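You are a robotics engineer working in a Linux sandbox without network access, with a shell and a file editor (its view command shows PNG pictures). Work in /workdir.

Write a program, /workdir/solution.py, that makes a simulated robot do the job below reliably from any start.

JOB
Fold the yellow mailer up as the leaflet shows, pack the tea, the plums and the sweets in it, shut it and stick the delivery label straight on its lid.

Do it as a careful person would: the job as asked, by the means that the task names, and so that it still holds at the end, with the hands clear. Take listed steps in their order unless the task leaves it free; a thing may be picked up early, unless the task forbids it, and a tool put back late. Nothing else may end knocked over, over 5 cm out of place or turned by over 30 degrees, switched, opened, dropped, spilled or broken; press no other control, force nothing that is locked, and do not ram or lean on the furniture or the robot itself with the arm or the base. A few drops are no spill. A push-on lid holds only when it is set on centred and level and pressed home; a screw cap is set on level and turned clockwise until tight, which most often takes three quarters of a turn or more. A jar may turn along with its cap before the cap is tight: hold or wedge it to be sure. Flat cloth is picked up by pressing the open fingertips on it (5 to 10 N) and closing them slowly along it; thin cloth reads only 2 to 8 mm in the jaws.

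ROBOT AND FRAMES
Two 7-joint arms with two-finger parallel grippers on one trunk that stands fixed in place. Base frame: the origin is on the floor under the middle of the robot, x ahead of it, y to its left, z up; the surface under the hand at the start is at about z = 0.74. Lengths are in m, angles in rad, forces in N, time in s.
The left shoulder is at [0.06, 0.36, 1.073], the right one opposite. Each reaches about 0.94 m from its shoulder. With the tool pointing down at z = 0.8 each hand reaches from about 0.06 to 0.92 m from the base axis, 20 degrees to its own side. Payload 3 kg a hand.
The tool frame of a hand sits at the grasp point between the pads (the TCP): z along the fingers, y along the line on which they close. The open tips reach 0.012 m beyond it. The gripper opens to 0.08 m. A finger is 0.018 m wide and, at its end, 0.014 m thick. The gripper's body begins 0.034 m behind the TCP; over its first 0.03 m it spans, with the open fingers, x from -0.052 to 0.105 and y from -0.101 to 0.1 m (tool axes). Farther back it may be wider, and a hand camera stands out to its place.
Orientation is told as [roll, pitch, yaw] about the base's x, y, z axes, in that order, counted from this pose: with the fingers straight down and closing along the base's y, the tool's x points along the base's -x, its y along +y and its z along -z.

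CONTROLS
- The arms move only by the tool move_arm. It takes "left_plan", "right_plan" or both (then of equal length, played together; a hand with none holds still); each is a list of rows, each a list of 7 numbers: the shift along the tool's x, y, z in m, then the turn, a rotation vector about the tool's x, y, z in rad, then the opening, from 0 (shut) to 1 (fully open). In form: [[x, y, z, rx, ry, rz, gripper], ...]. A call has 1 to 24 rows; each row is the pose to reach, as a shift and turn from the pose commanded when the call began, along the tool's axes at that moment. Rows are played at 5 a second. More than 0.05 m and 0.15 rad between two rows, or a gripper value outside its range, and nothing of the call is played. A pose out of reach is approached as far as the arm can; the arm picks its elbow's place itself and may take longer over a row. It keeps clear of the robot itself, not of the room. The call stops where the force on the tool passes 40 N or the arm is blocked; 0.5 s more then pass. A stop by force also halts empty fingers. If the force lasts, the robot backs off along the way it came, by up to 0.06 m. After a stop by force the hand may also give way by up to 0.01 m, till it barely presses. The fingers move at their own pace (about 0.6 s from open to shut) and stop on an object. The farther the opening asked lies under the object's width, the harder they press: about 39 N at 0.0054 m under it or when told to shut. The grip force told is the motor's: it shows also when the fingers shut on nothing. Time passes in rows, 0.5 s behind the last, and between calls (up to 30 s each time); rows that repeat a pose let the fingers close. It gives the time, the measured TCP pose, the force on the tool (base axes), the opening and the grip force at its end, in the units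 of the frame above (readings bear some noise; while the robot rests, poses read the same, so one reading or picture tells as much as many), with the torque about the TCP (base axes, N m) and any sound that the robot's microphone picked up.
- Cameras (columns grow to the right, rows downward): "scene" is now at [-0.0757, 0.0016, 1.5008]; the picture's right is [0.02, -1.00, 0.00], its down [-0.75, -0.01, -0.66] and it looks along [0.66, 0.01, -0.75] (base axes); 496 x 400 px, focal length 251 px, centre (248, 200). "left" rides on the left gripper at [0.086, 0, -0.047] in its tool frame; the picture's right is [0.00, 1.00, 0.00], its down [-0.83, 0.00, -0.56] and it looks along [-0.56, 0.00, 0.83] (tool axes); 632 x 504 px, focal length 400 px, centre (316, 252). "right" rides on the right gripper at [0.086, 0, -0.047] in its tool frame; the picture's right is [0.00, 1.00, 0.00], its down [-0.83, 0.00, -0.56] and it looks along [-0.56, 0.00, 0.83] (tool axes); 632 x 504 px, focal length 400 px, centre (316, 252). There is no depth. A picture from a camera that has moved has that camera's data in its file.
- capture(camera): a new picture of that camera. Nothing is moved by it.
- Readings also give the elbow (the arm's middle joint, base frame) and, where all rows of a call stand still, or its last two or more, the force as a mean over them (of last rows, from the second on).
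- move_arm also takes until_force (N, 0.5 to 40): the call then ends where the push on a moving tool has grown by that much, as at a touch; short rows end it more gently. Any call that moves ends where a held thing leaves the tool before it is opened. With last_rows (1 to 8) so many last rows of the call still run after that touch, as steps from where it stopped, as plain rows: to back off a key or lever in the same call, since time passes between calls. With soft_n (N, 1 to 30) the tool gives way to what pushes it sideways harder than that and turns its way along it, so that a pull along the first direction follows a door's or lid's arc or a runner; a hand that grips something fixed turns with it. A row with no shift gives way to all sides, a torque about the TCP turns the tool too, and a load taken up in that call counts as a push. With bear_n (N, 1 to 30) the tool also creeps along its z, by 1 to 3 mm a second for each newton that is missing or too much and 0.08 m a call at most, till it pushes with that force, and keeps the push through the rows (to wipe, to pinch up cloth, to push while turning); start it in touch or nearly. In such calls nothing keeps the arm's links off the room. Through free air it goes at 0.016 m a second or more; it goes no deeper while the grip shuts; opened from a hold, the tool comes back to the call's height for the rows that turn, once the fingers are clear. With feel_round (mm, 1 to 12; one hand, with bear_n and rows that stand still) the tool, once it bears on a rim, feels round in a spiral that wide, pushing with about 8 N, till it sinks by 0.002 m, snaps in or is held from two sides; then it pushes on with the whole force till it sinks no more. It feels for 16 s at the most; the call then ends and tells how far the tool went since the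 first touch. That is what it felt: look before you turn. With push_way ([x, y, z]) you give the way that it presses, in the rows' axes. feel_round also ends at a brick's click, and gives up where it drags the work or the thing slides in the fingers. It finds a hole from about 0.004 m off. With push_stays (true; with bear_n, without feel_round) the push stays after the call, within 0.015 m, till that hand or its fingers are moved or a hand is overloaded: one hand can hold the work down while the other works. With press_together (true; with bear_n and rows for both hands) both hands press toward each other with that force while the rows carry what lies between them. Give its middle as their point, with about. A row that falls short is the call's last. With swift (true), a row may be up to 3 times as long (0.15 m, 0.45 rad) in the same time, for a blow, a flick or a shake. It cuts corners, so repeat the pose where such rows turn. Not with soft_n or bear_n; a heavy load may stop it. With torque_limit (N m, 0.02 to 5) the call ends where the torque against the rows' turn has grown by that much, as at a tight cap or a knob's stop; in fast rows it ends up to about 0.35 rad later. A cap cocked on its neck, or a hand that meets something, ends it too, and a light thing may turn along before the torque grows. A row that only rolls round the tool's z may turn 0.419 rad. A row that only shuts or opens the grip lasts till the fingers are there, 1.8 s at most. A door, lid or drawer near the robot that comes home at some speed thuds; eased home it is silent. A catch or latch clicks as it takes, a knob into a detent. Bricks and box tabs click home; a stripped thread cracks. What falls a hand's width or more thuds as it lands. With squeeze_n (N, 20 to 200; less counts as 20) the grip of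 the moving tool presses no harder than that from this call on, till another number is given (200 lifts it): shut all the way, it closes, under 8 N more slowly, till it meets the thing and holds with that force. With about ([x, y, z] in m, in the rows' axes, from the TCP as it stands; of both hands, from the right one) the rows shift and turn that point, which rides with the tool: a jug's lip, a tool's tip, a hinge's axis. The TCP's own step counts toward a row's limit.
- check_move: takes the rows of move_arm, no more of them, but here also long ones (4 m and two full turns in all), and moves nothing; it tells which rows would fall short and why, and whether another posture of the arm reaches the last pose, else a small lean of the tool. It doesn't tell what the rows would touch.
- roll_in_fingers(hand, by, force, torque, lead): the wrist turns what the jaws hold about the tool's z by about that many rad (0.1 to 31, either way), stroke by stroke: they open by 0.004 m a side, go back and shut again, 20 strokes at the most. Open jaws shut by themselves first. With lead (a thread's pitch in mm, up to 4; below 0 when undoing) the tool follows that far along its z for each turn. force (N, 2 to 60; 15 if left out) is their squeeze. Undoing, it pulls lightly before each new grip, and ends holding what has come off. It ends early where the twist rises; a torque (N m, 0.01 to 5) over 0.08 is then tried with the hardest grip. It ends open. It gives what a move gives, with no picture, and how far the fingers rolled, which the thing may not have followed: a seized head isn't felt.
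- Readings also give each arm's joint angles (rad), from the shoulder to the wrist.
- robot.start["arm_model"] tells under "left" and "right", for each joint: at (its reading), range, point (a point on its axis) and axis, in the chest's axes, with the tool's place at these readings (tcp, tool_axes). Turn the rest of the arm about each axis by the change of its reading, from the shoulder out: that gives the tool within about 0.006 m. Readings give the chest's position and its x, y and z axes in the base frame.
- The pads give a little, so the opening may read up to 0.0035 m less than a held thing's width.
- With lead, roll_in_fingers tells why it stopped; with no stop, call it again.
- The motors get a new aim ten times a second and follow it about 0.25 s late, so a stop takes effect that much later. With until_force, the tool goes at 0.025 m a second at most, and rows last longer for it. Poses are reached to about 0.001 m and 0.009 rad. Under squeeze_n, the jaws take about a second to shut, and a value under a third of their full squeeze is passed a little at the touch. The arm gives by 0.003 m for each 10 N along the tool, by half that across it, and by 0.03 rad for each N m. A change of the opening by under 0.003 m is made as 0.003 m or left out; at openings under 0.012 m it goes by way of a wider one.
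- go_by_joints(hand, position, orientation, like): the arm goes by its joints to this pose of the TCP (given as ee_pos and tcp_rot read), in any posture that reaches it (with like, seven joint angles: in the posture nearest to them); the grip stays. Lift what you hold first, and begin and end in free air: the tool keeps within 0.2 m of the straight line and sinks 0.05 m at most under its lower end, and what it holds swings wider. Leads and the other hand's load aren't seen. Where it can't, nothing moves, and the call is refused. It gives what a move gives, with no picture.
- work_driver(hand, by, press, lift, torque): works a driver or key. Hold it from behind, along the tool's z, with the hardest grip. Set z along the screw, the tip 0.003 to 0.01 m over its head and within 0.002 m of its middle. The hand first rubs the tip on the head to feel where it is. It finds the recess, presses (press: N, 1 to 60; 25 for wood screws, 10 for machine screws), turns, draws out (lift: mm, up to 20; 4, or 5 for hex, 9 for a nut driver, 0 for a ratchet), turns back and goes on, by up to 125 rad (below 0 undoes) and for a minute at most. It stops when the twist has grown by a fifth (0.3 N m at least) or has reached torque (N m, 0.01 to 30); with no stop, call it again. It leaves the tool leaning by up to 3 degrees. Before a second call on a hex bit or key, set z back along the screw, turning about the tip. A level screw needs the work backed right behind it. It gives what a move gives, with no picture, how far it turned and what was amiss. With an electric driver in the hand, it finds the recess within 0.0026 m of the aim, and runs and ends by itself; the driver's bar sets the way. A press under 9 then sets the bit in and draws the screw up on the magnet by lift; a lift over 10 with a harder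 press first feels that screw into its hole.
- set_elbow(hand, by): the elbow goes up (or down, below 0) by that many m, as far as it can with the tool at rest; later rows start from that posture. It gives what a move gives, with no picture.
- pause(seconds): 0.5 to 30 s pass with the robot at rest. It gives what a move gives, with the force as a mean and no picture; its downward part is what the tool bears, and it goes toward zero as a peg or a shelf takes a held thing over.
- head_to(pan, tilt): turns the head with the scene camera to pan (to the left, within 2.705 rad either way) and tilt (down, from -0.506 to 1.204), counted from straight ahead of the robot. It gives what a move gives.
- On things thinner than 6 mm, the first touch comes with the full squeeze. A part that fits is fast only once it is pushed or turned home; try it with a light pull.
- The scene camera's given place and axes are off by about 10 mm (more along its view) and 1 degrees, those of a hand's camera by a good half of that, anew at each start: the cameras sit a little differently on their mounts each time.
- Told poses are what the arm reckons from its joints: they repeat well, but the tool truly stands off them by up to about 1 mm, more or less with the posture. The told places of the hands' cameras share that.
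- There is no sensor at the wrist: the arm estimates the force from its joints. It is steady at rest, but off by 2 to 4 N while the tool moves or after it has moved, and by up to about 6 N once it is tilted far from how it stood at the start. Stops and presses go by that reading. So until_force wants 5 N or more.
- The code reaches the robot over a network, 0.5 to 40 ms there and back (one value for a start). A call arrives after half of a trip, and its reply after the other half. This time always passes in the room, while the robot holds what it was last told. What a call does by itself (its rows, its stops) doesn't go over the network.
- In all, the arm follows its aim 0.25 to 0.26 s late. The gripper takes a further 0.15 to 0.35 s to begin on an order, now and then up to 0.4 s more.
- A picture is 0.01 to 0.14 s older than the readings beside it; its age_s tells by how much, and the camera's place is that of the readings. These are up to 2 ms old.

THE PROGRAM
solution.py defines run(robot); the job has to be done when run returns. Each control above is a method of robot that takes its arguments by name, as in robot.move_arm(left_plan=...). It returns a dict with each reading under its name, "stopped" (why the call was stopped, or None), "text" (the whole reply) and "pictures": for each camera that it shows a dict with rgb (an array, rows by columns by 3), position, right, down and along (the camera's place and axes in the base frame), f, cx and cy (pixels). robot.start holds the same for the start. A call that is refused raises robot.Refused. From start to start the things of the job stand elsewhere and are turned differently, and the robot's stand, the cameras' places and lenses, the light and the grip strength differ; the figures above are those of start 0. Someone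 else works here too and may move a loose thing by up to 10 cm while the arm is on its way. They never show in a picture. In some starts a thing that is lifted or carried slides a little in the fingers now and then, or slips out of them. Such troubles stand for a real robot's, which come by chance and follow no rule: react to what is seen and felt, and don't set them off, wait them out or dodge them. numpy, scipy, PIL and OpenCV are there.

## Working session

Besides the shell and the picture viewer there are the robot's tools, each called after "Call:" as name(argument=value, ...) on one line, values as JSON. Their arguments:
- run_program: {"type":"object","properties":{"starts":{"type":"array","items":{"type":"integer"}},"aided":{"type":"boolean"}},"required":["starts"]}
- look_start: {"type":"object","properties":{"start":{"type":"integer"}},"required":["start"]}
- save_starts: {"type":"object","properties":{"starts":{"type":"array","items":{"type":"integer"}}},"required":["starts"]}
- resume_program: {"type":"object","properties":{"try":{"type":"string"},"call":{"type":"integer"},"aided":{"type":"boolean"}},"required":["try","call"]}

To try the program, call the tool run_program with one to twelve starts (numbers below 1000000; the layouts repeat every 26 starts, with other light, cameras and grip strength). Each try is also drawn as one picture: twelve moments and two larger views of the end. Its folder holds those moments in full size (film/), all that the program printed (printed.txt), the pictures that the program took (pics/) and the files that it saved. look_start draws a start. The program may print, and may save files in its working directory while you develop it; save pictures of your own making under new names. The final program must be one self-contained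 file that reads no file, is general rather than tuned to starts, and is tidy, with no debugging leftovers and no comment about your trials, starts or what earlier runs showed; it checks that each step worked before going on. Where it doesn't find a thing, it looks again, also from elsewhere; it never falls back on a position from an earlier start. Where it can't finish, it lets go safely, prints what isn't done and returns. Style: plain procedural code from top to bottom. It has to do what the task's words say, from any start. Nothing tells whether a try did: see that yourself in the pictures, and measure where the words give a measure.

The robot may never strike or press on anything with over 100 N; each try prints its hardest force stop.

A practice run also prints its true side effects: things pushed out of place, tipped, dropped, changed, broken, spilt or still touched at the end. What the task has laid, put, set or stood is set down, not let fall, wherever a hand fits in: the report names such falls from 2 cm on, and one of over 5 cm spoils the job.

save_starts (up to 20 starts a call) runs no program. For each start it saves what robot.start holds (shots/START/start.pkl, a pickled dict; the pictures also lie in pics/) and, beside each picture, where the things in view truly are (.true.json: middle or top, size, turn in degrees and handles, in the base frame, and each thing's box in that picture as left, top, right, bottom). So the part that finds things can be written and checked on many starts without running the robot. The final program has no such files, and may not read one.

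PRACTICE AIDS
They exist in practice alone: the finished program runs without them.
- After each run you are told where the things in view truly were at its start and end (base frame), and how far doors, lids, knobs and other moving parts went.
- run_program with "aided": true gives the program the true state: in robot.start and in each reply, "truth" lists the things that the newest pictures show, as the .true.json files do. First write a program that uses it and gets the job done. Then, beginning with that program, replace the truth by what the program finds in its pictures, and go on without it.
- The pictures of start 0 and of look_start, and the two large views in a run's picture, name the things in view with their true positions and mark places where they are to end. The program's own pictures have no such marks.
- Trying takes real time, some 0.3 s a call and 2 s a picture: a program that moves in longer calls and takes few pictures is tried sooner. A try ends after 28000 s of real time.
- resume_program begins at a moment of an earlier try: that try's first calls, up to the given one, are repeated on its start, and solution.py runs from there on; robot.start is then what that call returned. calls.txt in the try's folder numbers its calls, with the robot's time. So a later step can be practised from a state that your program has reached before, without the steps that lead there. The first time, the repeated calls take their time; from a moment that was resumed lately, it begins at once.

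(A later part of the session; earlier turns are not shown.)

```bash
cd /workdir && cat dev/src/c_fold.py && cat dev/src/z_dev.py && cat dev/r1.py
```

```text
# ---------------------------------------------------------------- folding
# Poses are written for the right hand on the right half and mirrored by `side`.

def rest_pose(side):
    return pose_at(side, (0.24, -0.04, 0.16), tool_axes(-90), 0.05)


def press_card(side, point, axes, width=FULL, force=25, hover=0.10, slow=0.025):
    """Pins the card to the table with both finger tips."""
    x, y = point
    move(side, pose_at(side, (x, y, hover), axes, width), pose_at(side, (x, y, slow), axes, width))
    resync(side)
    move(side, pose_at(side, (x, y, 0.012), axes, width), step=0.004)
    if not feel(side, pose_at(side, (x, y, -0.003), axes, width), step=0.001):
        raise Failed('the card was not felt')
    bear_down(side, force)


def drag_mailer(goal):
    """Slides the flat blank toward `goal` under the finger tips of both hands."""
    start = world['mailer']
    change = vec(*(goal - start)[:2], wrap(goal[2] - start[2]))
    line = way(-90 - (start[2] + change[2] / 2) / DEG)
    axes = {side: tool_axes(-90 * side, (8, -10 * side)) for side in HAND}

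    def tips(side, part):
        place = start + change * part
        return vec(*place[:2], 0) + about_z(place[2]) @ vec(*(vec(0, 0.015) + side * 0.11 * line), 0)

    def above(side, height):
        return tips(side, 0) + UP * (world['table'] + TIP + height), axes[side], 0

    move_both({side: [above(side, 0.09), above(side, 0.02)] for side in HAND})
    for side in HAND:
        resync(side)
        move(side, above(side, 0.010), step=0.005)
        if not feel(side, above(side, -0.002)):
            raise Failed('the blank was not felt')
    low = {side: aim(side)[0] - UP * 0.0028 - tips(side, 0) for side in HAND}
    count = int(max(np.linalg.norm(tips(side, 1.15) - tips(side, 0)) for side in HAND) / 0.006) + 2
    move_both({side: [(low[side] + tips(side, part), axes[side], 0) for part in [0, 0, *np.linspace(0, 1.15, count)]]
               for side in HAND}, ease=False)
    move_both({side: [shifted(aim(side), UP * 0.01), shifted(aim(side), UP * 0.09)] for side in HAND})


def press_flap(side):
    press_card(side, (0.18, 0), tool_axes(0, (18, 0)))


def pinch_front_wall(side, angle, x=0.06):
    """Holds the mailer by its front wall, which then stands at `angle`."""
    axes = turned(vec(90 - angle, 0, 0) * DEG) @ tool_axes(0, (15, 0))
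    grip = vec(x, -0.058, HALF_CARD) + 0.036 * vec(0, -way(angle)[0], way(angle)[1])
    move(side, pose_at(side, grip - axes[:, 2] * 0.08, axes, 0.06), pose_at(side, grip - axes[:, 2] * 0.035, axes, 0.06))
    resync(side)
    move(side, pose_at(side, grip, axes, 0.06), step=0.01)
    set_width(side, 0, squeeze_n=60)


def let_go(side, width=0.04, height=0.06):
    set_width(side, width)
    move(side, shifted(aim(side), -aim(side)[1][:, 2] * height), step=0.02)
    resync(side)


def lift_front_edge(side, x, crease, angles, spare, dwell):
    """A pad gets under the overhanging front edge and carries it round the crease at y = `crease`."""
    reach = 0.119 + crease

    def at(angle, gap=0.0):
        lean = np.interp(angle, [0, 15, 55, 75], [22, 28, 28, 15])
        width = np.interp(angle, [45, 80], [FULL, 0.03])
        slope = max(angle, 90 - lean)
        edge = vec(0, crease, HALF_CARD) + reach * vec(0, -way(angle)[0], way(angle)[1])
        edge -= HALF_CARD * vec(0, way(angle)[1], way(angle)[0])
        tip = edge + 0.014 * vec(0, way(slope)[0], -way(slope)[1]) - gap * vec(0, *way(lean))
        return pose_at(side, tip + vec(x, 0, 0), tool_axes(0, (8, -lean)), width, (0, width / 2, TIP))

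    start = at(angles[0], 0.008)
    move(side, shifted(start, UP * 0.10), shifted(start, -start[1][:, 2] * 0.03))
    resync(side)
    move(side, start, at(angles[0]), step=0.006)
    for chunk in np.array_split(angles, 3):
        move(side, *[at(angle) for angle in chunk], ease=False)
        note('edge %d' % chunk[-1], side)
    wait(dwell)
    back = [at(angle) for angle in angles[::-1] if angle > spare]
    move(side, *back, at(spare, 0.01), shifted(at(spare, 0.02), UP * 0.04), step=0.015, ease=False)
    resync(side)


def wing_stroke(side, rest, top):
    """Poses in which the right hand's rear pad carries the lid wing round the back crease."""
    stroke = []
    for angle in np.concatenate([np.arange(rest, rest + 24, 3), np.arange(rest + 24, top + 1, 4)]):
        bent = {'back': angle, 'lid': 7 * min(1, (angle - rest) / 24)}
        axes, shift = panel_places(bent)['wing', 1]
        edge, slope = axes @ vec(0.108, 0.217, 0) + shift, angle + bent['lid']
        ramp = np.interp(slope, [35, 60], [20, 0])
        lean = np.interp(slope, [15, 60, 100], [12, 25, 35])
        bearing = np.interp(slope, [35, 80], [71, 90])
        tool = tool_axes(bearing - 90, ramp * way(bearing) + vec(lean, 0))
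        point = edge - 0.018 * vec(0, *way(max(slope, 90 - ramp)))
        width = np.interp(slope, [45, 90], [FULL, 0.04])
        stroke.append((pose_at(side, point, tool, width, (0, -width / 2, TIP)), bent))
    return stroke


def sweep_wing(side, rest, top, dwell):
    path = [pose for pose, _ in wing_stroke(side, rest, top)]
    frame = about_z(world['mailer'][2])
    back, out = frame @ vec(side * 0.004, 0.012, 0), frame @ vec(side * 0.07, 0, 0)
    move(side, shifted(path[0], back + out + UP * 0.06), shifted(path[0], back + out))
    resync(side)
    move(side, shifted(path[0], back), path[0], step=0.01)
    for chunk in np.array_split(range(len(path)), 3):
        move(side, *[path[i] for i in chunk], ease=False)
        note('wing', side)
    wait(dwell)
    move(side, *path[-2:10:-2], shifted(path[11], back), shifted(path[11], back + out))
    resync(side)


def park(side):
    """Takes a hand up and out to its own side and unwinds its wrist."""
    position, axes, width = aim(side)
    out = min(world['mailer'][1] * side - 0.30, -0.25) * side
    place = vec(0.48, out, world['table'] + 0.19)
    clear = position + UP * max(0, world['table'] + 0.13 - position[2])
    move_both({side: [(clear, axes, width), (place, axes, width)]})
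    tool = Rotation.from_matrix(tool_axes(-135 * side) @ TOOL_DOWN).as_euler('xyz')
    note_reply(world['robot'].go_by_joints(hand=HAND[side], position=place.tolist(), orientation=tool.tolist(),
                                           like=[0.1 * side, 0.1, 0, 2.4, 0, 0.7, 0.8 * side]))
    resync(side)


def crease_walls(far):
    """`far` is the hand whose shoulder is farther from the mailer; it does the work that lies close to the robot."""
    press_card(-far, (0.06, 0.072), tool_axes(-90, (0, 35)), 0.05, 22)
    note('back held')
    lift_front_edge(far, 0.03, 0.058, np.arange(0, 55, 2), 8, 5)
    lift_off(-far, 0.06)
    note('back creased'); true_frame()
    press_card(-far, (0.055, 0.008), tool_axes(-90, (0, 23)), 0.06, 27, 0.08, 0.03)
    note('base held'); true_frame()
    lift_front_edge(far, 0.075, -0.058, np.concatenate([np.arange(0, 24, 3), np.arange(24, 135, 6)]), 55, 12)
    note('front raised'); true_frame()


def slide_mailer(side, goal):
    """Slides the mailer to `goal` by the hand that grips it."""
    start, held = world['mailer'], aim(side)
    turn = about_z(wrap(goal[2] - start[2]))
    move(side, (vec(*goal[:2], 0) + turn @ (held[0] - vec(*start[:2], 0)) + UP * 0.001, turn @ held[1], 0), step=0.012)
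    world['mailer'] = goal


def ear_place(end, wall, ear, radius, height):
    """Point on an ear's outer face at `height` along the wall, and that face's outward normal; end is -1 at the front."""
    up = vec(0, end * way(wall)[0], way(wall)[1])
    inward = vec(0, -end * way(wall)[1], way(wall)[0])
    along = vec(way(ear)[0], 0, 0) + inward * way(ear)[1]
    normal = vec(way(ear)[1], 0, 0) - inward * way(ear)[0]
    return vec(0.095, end * 0.058, HALF_CARD) + up * height + along * radius + normal * HALF_CARD, normal


def ear_stroke(side, end, rest):
    """Poses that sweep an ear round to its wall, which gives way as it is pushed.
    At the back the hand swings round with the ear, so that its body keeps clear of the lid."""
    stroke = []
    knots = [-20, 10, 50, 70, 90, 110, 140, 170]
    for ear in [-25] + list(range(0, 161, 10)):
        wall = rest + np.interp(ear, [-25, 0, 20, 50, 90, 150], [0, 4, 14, 12, 4, P.get('give', -4)])
        if end > 0:
            camera = np.interp(ear, knots, [-10, -10, -35, -48, -62, -75, -90, -90])
            lean = (np.interp(ear, knots, [38, 36, 34, 26, 16, 8, 0, 0]), np.interp(ear, knots, [-6, 0, 0, 0, -2, -3, -8, -10]))
            width, tip = np.interp(ear, knots, [0.08, 0.08, 0.07, 0.05, 0.04, 0.04, 0.04, 0.04]), 0.028
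        else:
            camera, lean = 0, (0, -8)
            width, tip = np.interp(ear, [30, 80, 100], [0.04, 0.022, 0.012]), np.interp(ear, [30, 70], [0.022, 0.029])
        height = np.interp(ear, [40, 90], [0.04, 0.03])
        point, normal = ear_place(end, wall, ear, np.interp(ear, [0, 90, 150], [0.042, 0.036, 0.038]), height)
        point[2] = tip
        axes = tool_axes(camera, lean)
        facing = np.clip(3 * axes.T @ -unit(normal * vec(1, 1, 0)), -1, 1)
        spot = (0.009 * facing[0], -width / 2 if end > 0 else width / 2 + 0.014 * max(0, facing[1]), TIP)
        stroke.append((pose_at(side, point, axes, width, spot), wall, ear))
    return stroke


def fold_ear(side, end, rest):
    path = [pose for pose, _, _ in ear_stroke(side, end, rest)]
    out = about_z(world['mailer'][2]) @ vec(side * 0.06, 0, 0)
    move(side, shifted(path[0], out + UP * 0.06), shifted(path[0], out * (end > 0) + UP * 0.02), path[0])
    resync(side)
    move(side, *path[:5], step=0.01)
    note('ear 30', side)
    move(side, *path[5:11], step=0.01)
    note('ear 90', side)
    move(side, *path[11:], step=0.01)
    note('ear over', side)
    move(side, *path[-2:7:-1], shifted(path[8], out / 3 + UP * 0.02), shifted(path[8], out + UP * 0.07), step=0.02)
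    note('ear rest', side)


def flap_pose(side, x, z, lean, width, back=0.0, y=-0.008):
    """The outer finger's pad, `back` from its tip, at (x, z); the fingers close across the side wall."""
    return pose_at(side, (x, y, z), tool_axes(-90, (lean, 0)), width, (0, -width / 2, TIP - back))


def turned_pose(pose, point, rotvec):
    """A pose turned about a line; both are given in the mailer's frame."""
    turn, centre = turned(about_z(world['mailer'][2]) @ rotvec), in_base(point)
    return centre + turn @ (pose[0] - centre), turn @ pose[1], pose[2]


def raise_side_wall(side, foot):
    """The other hand, which grips the front wall, tips the mailer about x = -`foot`, so that a pad gets under the flap.
    The flap is then carried up and its inner wall is bent inward."""
    def under(angle, gap=0.0):
        lean = np.interp(angle, [40, 66], [25, 14])
        x, z = vec(0.098, HALF_CARD) + 0.129 * way(angle) + HALF_CARD * way(angle - 90) - gap * way(180 - lean)
        return flap_pose(side, x, z, lean, np.interp(angle, [38, 62], [FULL, 0.016]), np.interp(angle, [40, 66], [0.013, 0.028]), -0.015)

    def gripped(outer, inner, width=0.0):
        x, z = vec(0.098, HALF_CARD) + 0.061 * way(outer) + 0.007 * way(outer + 10) + 0.033 * way(inner)
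        return pose_at(side, (x, -0.015, z), tool_axes(-90, (90 - inner, 0)), width)

    def bend(*corners):
        steps = [vec(*a) + (vec(*b) - a) * part for a, b in zip(corners, corners[1:]) for part in (0.25, 0.5, 0.75, 1)]
        move(side, *[gripped(*angles) for angles in steps], ease=False)

    level = aim(-side)
    move(-side, turned_pose(level, (-side * foot, 0, 0), vec(0, -side * 0.027 / (0.2275 + foot), 0)), step=0.004, turn=0.02)
    note('tipped', side)
    start = under(11, 0.010)
    move(side, shifted(start, UP * 0.09), shifted(start, -start[1][:, 2] * 0.03))
    resync(side)
    move(side, start, under(11), step=0.006)
    move(-side, shifted(level, -UP * 0.001), step=0.004, turn=0.02)
    note('under', side)
    move(side, *[under(angle) for angle in range(14, 45, 3)], ease=False)
    note('flap 44', side)
    move(side, *[under(angle) for angle in range(45, 67, 3)], gripped(56, 76, 0.016), ease=False)
    note('flap up', side)
    set_width(side, 0)
    bend((56, 76), (76, 82), (50, 56), (28, 50))
    note('down', side)
    bend((28, 50), (16, 58), (12, 82), (12, 108))
    note('bent', side)
    wait(4)
    bend((12, 108), (45, 110), (76, 114))
    note('up', side)
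    wait(2)
    bend((76, 114), (44, 92))
    let_go(side, 0.03, 0.05)
    note('flap rest', side)


def ear_hold_pose(side, height, width, x=0.102, y=0.0):
    """A hand lying nearly level, the sides of its finger tips on the top edges of both ears."""
    return pose_at(side, (x, y, height), tool_axes(180, (78, 0)), width, (-0.009, 0, 0.003))


def draw_walls_upright(side):
    """Bears on the two ears of one side and shuts the fingers, which draws the front and back walls upright."""
    move(side, pose_at(side, (0.22, -0.03, 0.13), tool_axes(-90, (40, 0)), FULL), ear_hold_pose(side, 0.10, FULL, 0.2),
         ear_hold_pose(side, 0.075, FULL, 0.15))
    resync(side)
    for y, widths in [(0.004, [FULL, 0.07, 0.06, 0.05, 0.04]), (0, [FULL, 0.07, 0.06, 0.05, 0.04, 0.047])]:
        move(side, shifted(aim(side), UP * (world['table'] + 0.085 - aim(side)[0][2])), step=0.01)
        move(side, ear_hold_pose(side, 0.072, FULL, y=y), step=0.015)
        note('B hover', side)
        if not feel(side, ear_hold_pose(side, 0.052, FULL, y=y), force=6, step=0.001):
            raise Failed('the ears were not felt')
        top = spot_now(side, (-0.009, 0, 0.003))[2]
        log('ear top', round(top, 4))
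        for index, width in enumerate(widths):
            done = min(index / 4, 1)
            pose = ear_hold_pose(side, top - 0.006 - 0.007 * done, width, y=y * (1 - done))
            move(side, pose, pose)
            if index > 2: note('B %d' % (width * 1000), side)
        if y: wait(3)
    bear_down(side, 22)
    note('B hold', side)


def roll_side_wall(side):
    """The inner finger carries the inner wall round and down while the outer finger holds the outer wall upright;
    the palm then presses the tabs into their slots."""
    move(side, flap_pose(side, 0.252, 0.12, 30, 0.06), flap_pose(side, 0.250, 0.058, 30, 0.06))
    resync(side)
    note('corner', side)
    move(side, flap_pose(side, 0.229, 0.058, 30, 0.06), flap_pose(side, 0.182, 0.071, 30, 0.06), flap_pose(side, 0.137, 0.070, 30, 0.06), step=0.008)
    note('outer up', side)
    move(side, flap_pose(side, 0.130, 0.046, 34, 0.06), flap_pose(side, 0.115, 0.044, 34, 0.06), step=0.005, turn=0.07)
    note('beside', side)
    move(side, flap_pose(side, 0.1, 0.047, 30, 0.045), step=0.005, turn=0.07)
    note('level', side)
    move(side, flap_pose(side, 0.1, 0.048, 0, 0.04), step=0.005, turn=0.07)
    note('t0', side)
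    move(side, flap_pose(side, 0.1, 0.039, 0, 0.034), flap_pose(side, 0.1, 0.030, 0, 0.025), step=0.004)
    note('z30', side)
    move(side, flap_pose(side, 0.102, 0.026, 0, 0.018), step=0.002)
    seat_tabs(side)


def seat_tabs(side):
    """Pinches the double wall flat, keeps the inner pad against it and presses the ridge with the palm till the tabs click."""
    def straddle(x, z, width):
        return pose_at(side, (x, -0.008, z), tool_axes(-90), width)

    middle = 0.0945
    move(side, straddle(middle, 0.021, 0.018), step=0.002)
    move(side, straddle(middle, 0.011, 0.018), step=0.0012)
    for attempt in range(6):
        if 'click' in world['heard']:
            break
        move(side, straddle(middle, 0.0205, 0.018), step=0.002)
        set_width(side, 0, squeeze_n=60)
        middle = spot_now(side)[0]
        note('pinch %.4f' % middle, side)
        set_width(side, 0.020)
        move(side, straddle(middle + 0.0085, 0.0195, 0.020), step=0.002)
        note('out', side)
        move(side, straddle(middle + 0.0085, 0.010, 0.020), step=0.001)
    move(side, straddle(middle, 0.022, 0.024), straddle(middle, 0.03, 0.024), straddle(middle, 0.09, 0.024), step=0.01)
    note('rolled', side)
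# ---------------------------------------------------------------- dev harness
import builtins, os
np.set_printoptions(precision=4, suppress=True, linewidth=200)
SHORT = {'front wall': 'front', 'back wall': 'back', 'lid': 'lid', 'tuck flap': 'tuck'}
for _s, _h in HAND.items():
    for _a, _b in [('front ear', 'front ear'), ('back ear', 'back ear'), ('lid wing', 'wing'), ('outer wall', 'outer'), ('wall top', 'top'), ('inner wall', 'inner')]:
        SHORT[_h + ' ' + _a] = (_b, _s)
TRUE = {}
def log(*a):
    with open('log.txt', 'a') as f: builtins.print(*a, file=f)
def nm(k): return k if isinstance(k, str) else 'LR'[k[1] > 0] + ''.join(w[0] if ' ' in k[0] else w[:3] for w in k[0].split())
def take_truth(r):
    out = []
    for t in r.get('truth', []):
        n = t['name'].replace('yellow mailer ', '')
        TRUE[SHORT.get(n, n)] = t
        if 'now' in t and abs(t['now']) > 1.5: out.append(f"{nm(SHORT.get(n, n))}={t['now']:.0f}")
        if n == 'yellow mailer': out.insert(0, f"M{t['centre']}y{t['yaw']:.0f}t{t['tilt']}")
    return ' '.join(out)
def note(tag, side=None, cam=None):
    if P.get('quiet'): return
    r = world['reading']
    fs = ' '.join(f"{HAND[s][0]}F{np.round(about_z(-world['mailer'][2]) @ reading(s, 'force')).astype(int).tolist()}w{reading(s, 'opening') * 1000:.0f}" + (f" e{np.round(reading(s, 'elbow'), 2).tolist()}" if P.get('elbow') else '') for s in (-1, 1))
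    pic = world['robot'].capture(camera=cam or (HAND[side] if side and P.get('handcam') else 'scene'))
    if side and P.get('handcam'): fs += f" tip{np.round(spot_now(side) * 1000, 1).tolist()}"
    log(f"t{r['t']:.0f} c{CALLS[0]} {tag}: {take_truth(pic)} | {fs} {world['heard']}"); world['heard'] = ''
def full(tag):
    for cam in ('left', 'right', 'scene'): take_truth(world['robot'].capture(camera=cam))
    log(f"t{world['reading']['t']:.0f} c{CALLS[0]} {tag}:", take_truth({'truth': list(TRUE.values())}), world['heard']); world['heard'] = ''
    t = TRUE['yellow mailer']; world['mailer'] = vec(t['centre'][0], t['centre'][1], t['yaw'] * DEG)
def true_frame():
    take_truth(world['robot'].capture(camera='scene'))
    t = TRUE['yellow mailer']; world['mailer'] = vec(t['centre'][0], t['centre'][1], t['yaw'] * DEG)
CALLS = [0]
class Counting:
    def __init__(self, robot): self.r = robot; self.start = robot.start; self.Refused = robot.Refused
    def __getattr__(self, n):
        f = getattr(self.r, n)
        def g(**k):
            CALLS[0] += 1; r = f(**k)
            if r.get('stopped') and 'until_force' not in k: log('   STOP', CALLS[0], r['stopped'][:150])
            for l in r.get('text', '').split('\n'):
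                if ('short' in l or 'reach' in l or 'block' in l) and n not in ('capture', 'set_elbow'): log('   TEXT', CALLS[0], l[:300])
            return r
        return g
def dev_init(robot, call=0):
    CALLS[0] = call
    world.update(robot=Counting(robot), reading=robot.start, heard='', table=TABLE, aim={})
    for s in HAND:
        p, R, w = measured(s); world['aim'][s] = (p, R, w if w > 0.011 else 0)
    take_truth(robot.start)
def variant(robot):
    P = np.array([[0.5622, 0.2962], [0.6199, 0.2059], [0.5531, 0.1758], [0.6185, 0.2164], [0.6262, 0.252], [0.4825, 0.2557]])
    return int(np.argmin(np.linalg.norm(P - robot.start['left_ee_pos'][:2], axis=1)))
P = {}
EDGES=[[0.602, 0.081, 0.283], [0.476, -0.002, 0.337], [0.528, -0.043, 0.324], [0.382, 0.125, 0.234], [0.381, 0.141, 0.28], [0.532, 0.042, 0.38], [0.479, 0.103, 0.292], [0.483, -0.07, 0.283], [0.391, -0.046, 0.288], [0.377, 0.015, 0.291], [0.539, 0.039, 0.278], [0.477, 0.037, 0.285], [0.612, -0.054, 0.335], [0.51, 0.083, 0.286], [0.586, -0.004, 0.339], [0.609, -0.11, 0.332], [0.401, 0.136, 0.292], [0.4, 0.154, 0.236], [0.451, -0.092, 0.236], [0.465, -0.028, 0.285], [0.565, -0.143, 0.382], [0.566, 0.152, 0.284], [0.46, 0.097, 0.232], [0.539, 0.122, 0.338], [0.565, -0.158, 0.391], [0.395, -0.03, 0.234]]
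def straighten(y=None):
    m = world['mailer']; E = np.array(EDGES); e = E[np.argmin(np.linalg.norm(E[:, :2] - m[:2], axis=1)), 2]; e = 0.235 + 0.05 * round((e - 0.235) / 0.05)
    t = vec(e + 0.119 - 0.020, m[1] if y is None else y, -90 * DEG)
    for _ in range(3):
        d = world['mailer'] - t
        if abs(d[0]) < 0.006 and abs(d[1]) < 0.02 and abs(d[2]) < 2.5 * DEG: break
        drag_mailer(t)
        note('dragged to %s' % t); true_frame()
def angles_now():
    for cam in ('left', 'right'): take_truth(world['robot'].capture(camera=cam))
    return {k: t['now'] for k, t in TRUE.items() if 'now' in t}
def s_walls():
    P['quiet'] = 1
    move_both({s: [pose_at(s, (0.24, -0.04, 0.16), about_z(-90 * DEG - world['mailer'][2]) @ tool_axes(0), 0)] for s in HAND})
    straighten()
    far = 1 if world['mailer'][1] > 0 else -1
    move_both({far: [pose_at(far, (0.08, -0.04, 0.12), tool_axes(0), FULL)], -far: [pose_at(-far, (0.15, 0.06, 0.12), tool_axes(-90), FULL)]})
    crease_walls(far)
    pinch_front_wall(far, 74, 0.075)
    lift_off(-far, 0.1); park(-far)
    slide_mailer(far, vec(0.48, -0.10, -90 * DEG))
    press_flap(-far)
    let_go(far); park(far)
    sweep_wing(far, 22, 130, 12)
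def s_ears1():
    far = -1
    move(far, pose_at(far, (0.22, 0.06, 0.12), tool_axes(0, (30, 0)), FULL))
    fold_ear(far, 1, 72)
    fold_ear(far, -1, 72)
    park(far); lift_off(-far); press_flap(far); park(-far)
def s_ears2():
    far = 1
    move(far, pose_at(far, (0.22, 0.06, 0.12), tool_axes(0, (30, 0)), FULL))
    fold_ear(far, 1, 72)
    fold_ear(far, -1, 72)
    park(far); lift_off(-far); park(-far)
def s_flap1():
    P['quiet'] = 0
    pinch_front_wall(-1, 72)
    raise_side_wall(1, 0.2275)
    let_go(-1); park(-1); park(1)
def s_roll1():
    P['quiet'] = 1; draw_walls_upright(-1); P['quiet'] = 0; note('B'); P['handcam'] = 1
    roll_side_wall(1)
def s_free1():
    P['handcam'] = 0
    lift_off(-1, 0.04); move(-1, ear_hold_pose(-1, 0.12, 0.05, 0.16), pose_at(-1, (0.22, -0.03, 0.15), tool_axes(-90, (30, 0)), 0.05)); park(-1)
def s_flap2():
    pinch_front_wall(1, 88, 0.065)
    note('pinched')
    raise_side_wall(-1, 0.0995)
def s_roll2():
    P['handcam'] = 1
    roll_side_wall(-1)
    P['handcam'] = 0
    let_go(1, 0.03); park(1); park(-1)
STAGES = [s_walls, s_ears1, s_ears2, s_flap1, s_roll1, s_free1, s_flap2, s_roll2]
FIRST, LAST, CALL0 = 0, 8, 0
def run(robot):
    dev_init(robot, CALL0); true_frame()
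    try:
        for f in STAGES[FIRST:LAST]:
            f(); full('END ' + f.__name__)
    except Failed as e:
        log('FAILED', e); full('fail')
```

```bash
cd /workdir && cat dev/logs.sh && cat dev/mont.py && cat dev/clear.py && cat /tmp/c3.py; ls dev
```

```text
#!/bin/bash
cd /workdir; n=$(ls runs | cut -d_ -f1 | sort -n | tail -1); for d in runs/${n}_*; do echo "== $d"; cut -c1-${W:-230} $d/log.txt | grep -Ev "${X:-^$}"; tail -4 $d/printed.txt | cut -c1-200; done
import sys,glob,os
from PIL import Image, ImageOps, ImageDraw
# usage: mont.py rundir cols scale [idx list / slice]
d=sys.argv[1]; cols=int(sys.argv[2]); sc=float(sys.argv[3])
if not os.path.isdir(d): d=sorted(glob.glob(f'/workdir/runs/{int(d):03d}_*'))[0]
fs=[f for f in sorted(glob.glob(d+'/pics/*.png'),key=lambda f:int(os.path.basename(f).split('_')[0])) if not os.path.basename(f).startswith('000_')]
print(len(fs),'pics')
if len(sys.argv)>4:
    sel=[]
    for a in sys.argv[4:]:
        if ':' in a: sel+=fs[slice(*[int(x) if x else None for x in a.split(':')])]
        else: sel.append(fs[int(a)])
    fs=sel
if not fs: sys.exit()
w,h=int(632*sc),int(504*sc)
W=Image.new('RGB',(w*cols,h*((len(fs)+cols-1)//cols)))
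for i,f in enumerate(fs):
    im=Image.open(f).convert('RGB')
    if 'scene' not in f: im=im.rotate(180)
    im=im.point(lambda v:int(255*(v/255)**0.7)).resize((w,h),Image.LANCZOS)
    ImageDraw.Draw(im).text((3,3),os.path.basename(f)[:-4],fill=(255,0,0))
    W.paste(im,((i%cols)*w,(i//cols)*h))
W.save('/workdir/m1.png')
# offline clearance: exec the sources, sample hand + card surfaces
import numpy as np
from scipy.spatial import cKDTree
import cv2
G={}
for f in ['a_core','b_model','c_fold','z_dev']: exec(open(f'/workdir/dev/src/{f}.py').read(),G)
globals().update({k:v for k,v in G.items() if not k.startswith('__')})
world.update(mailer=vec(0,0,0),table=0.0)
def boxpts(x,y,z,d=0.004):
    ax=[np.linspace(a,b,max(2,int(abs(b-a)/d)+2)) for a,b in (x,y,z)]
    g=np.stack(np.meshgrid(*ax,indexing='ij'),-1); m=np.zeros(g.shape[:3],bool); m[[0,-1]]=m[:,[0,-1]]=m[:,:,[0,-1]]=True
    return g[m]
def cyl(r,z0,z1,d=0.005):
    a=np.arange(0,2*np.pi,d/r); return np.array([(r*np.cos(t),r*np.sin(t),z) for t in a for z in np.arange(z0,z1,d)])
body=boxpts((-0.03,0.03),(-0.102,0.102),(-0.11,-0.034)); body[:,0]*=np.interp(body[:,2],[-0.075,-0.034],[1,0.75])
cube=boxpts((-0.014,0.014),(-0.014,0.014),(-0.014,0.014))@turned([0,-34*DEG,0]).T+[0.091,0,-0.054]
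stalk=np.array([vec(0.085,0,-0.066)+t*vec(-0.058,0,-0.028) for t in np.linspace(0,1,15)])
FIX={'body':body,'block':boxpts((-0.052,-0.03),(-0.018,0.018),(-0.081,-0.045)),'cam':np.vstack([cube,stalk]),'wrist':cyl(0.047,-0.26,-0.11)}
def hand_pts(pose):
    p,R,w=pose; parts=dict(FIX)
    f=boxpts((-0.009,0.009),(0,0.014),(-0.034,0.012),0.003); f[:,1]+=np.interp(f[:,2],[-0.03,-0.006],[0.012,0])+w/2
    parts['f+']=f; parts['f-']=f*[1,-1,1]
    return {k:v@R.T+p for k,v in parts.items()}
_flat={}
for n,(par,c,o,poly) in PANELS.items():
    P=np.array(poly); lo,hi=P.min(0),P.max(0)
    g=np.stack(np.meshgrid(np.arange(lo[0],hi[0],0.003),np.arange(lo[1],hi[1],0.003)),-1).reshape(-1,2)
    g=[q for q in g if cv2.pointPolygonTest((P*1000).astype(np.float32),tuple(map(float,q*1000)),False)>=0]
    e=[a+(b-a)*t for a,b in zip(P,np.roll(P,-1,0)) for t in np.linspace(0,1,int(np.linalg.norm(b-a)/0.002)+2)]
    q=np.array(g+e); _flat[n]=np.c_[q,np.full(len(q),0.0015)]
def card_pts(A): return {n:_flat[n]@R.T+t for n,(R,t) in panel_places(A).items()}
def report(pose,A,other=None,lim=0.010,skip=()):
    H=hand_pts(pose); C=card_pts(A); out=[]
    if other is not None: C.update({'O'+k:v for k,v in hand_pts(other).items()})
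    T={n:cKDTree(v) for n,v in C.items()}
    for k,v in H.items():
        if v[:,2].min()<lim and k[0]!='f': out.append(f'{k}/table {v[:,2].min()*1000:.0f}')
        for n,t in T.items():
            d=t.query(v,distance_upper_bound=lim+0.002)[0].min()-0.0015
            if d<lim and (k[0],n) not in skip: out.append(f'{k}/{nm(n)} {d*1000:.0f}')
    return '; '.join(out)
exec(open('/workdir/dev/clear.py').read())
A={'back':85,'front':92,('outer',1):42,('top',1):4,('inner',1):31}
for s in (1,-1): A['back ear',s]=82; A['front ear',s]=82
pl=panel_places(A)
for n,q in [(('outer',1),(0.159,0,0.0015)),(('top',1),(0.166,0,0.0015)),(('inner',1),(0.2275,0,0.0015))]: print(n,pl[n][0]@vec(*q)+pl[n][1])
B=ear_hold_pose(-1,0.053,0.032)
for p in [flap_pose(1, 0.19, 0.10, 40, 0.06, 0.008), flap_pose(1, 0.165, 0.045, 40, 0.06, 0.008)]:
    print(report(p,A,B,0.01))
arm.py
build.sh
c_fold_old.py
clear.py
ik.py
lib0.py
lib1.py
logs.sh
mont.py
r1.py
r2.py
rect.py
res.sh
src
```

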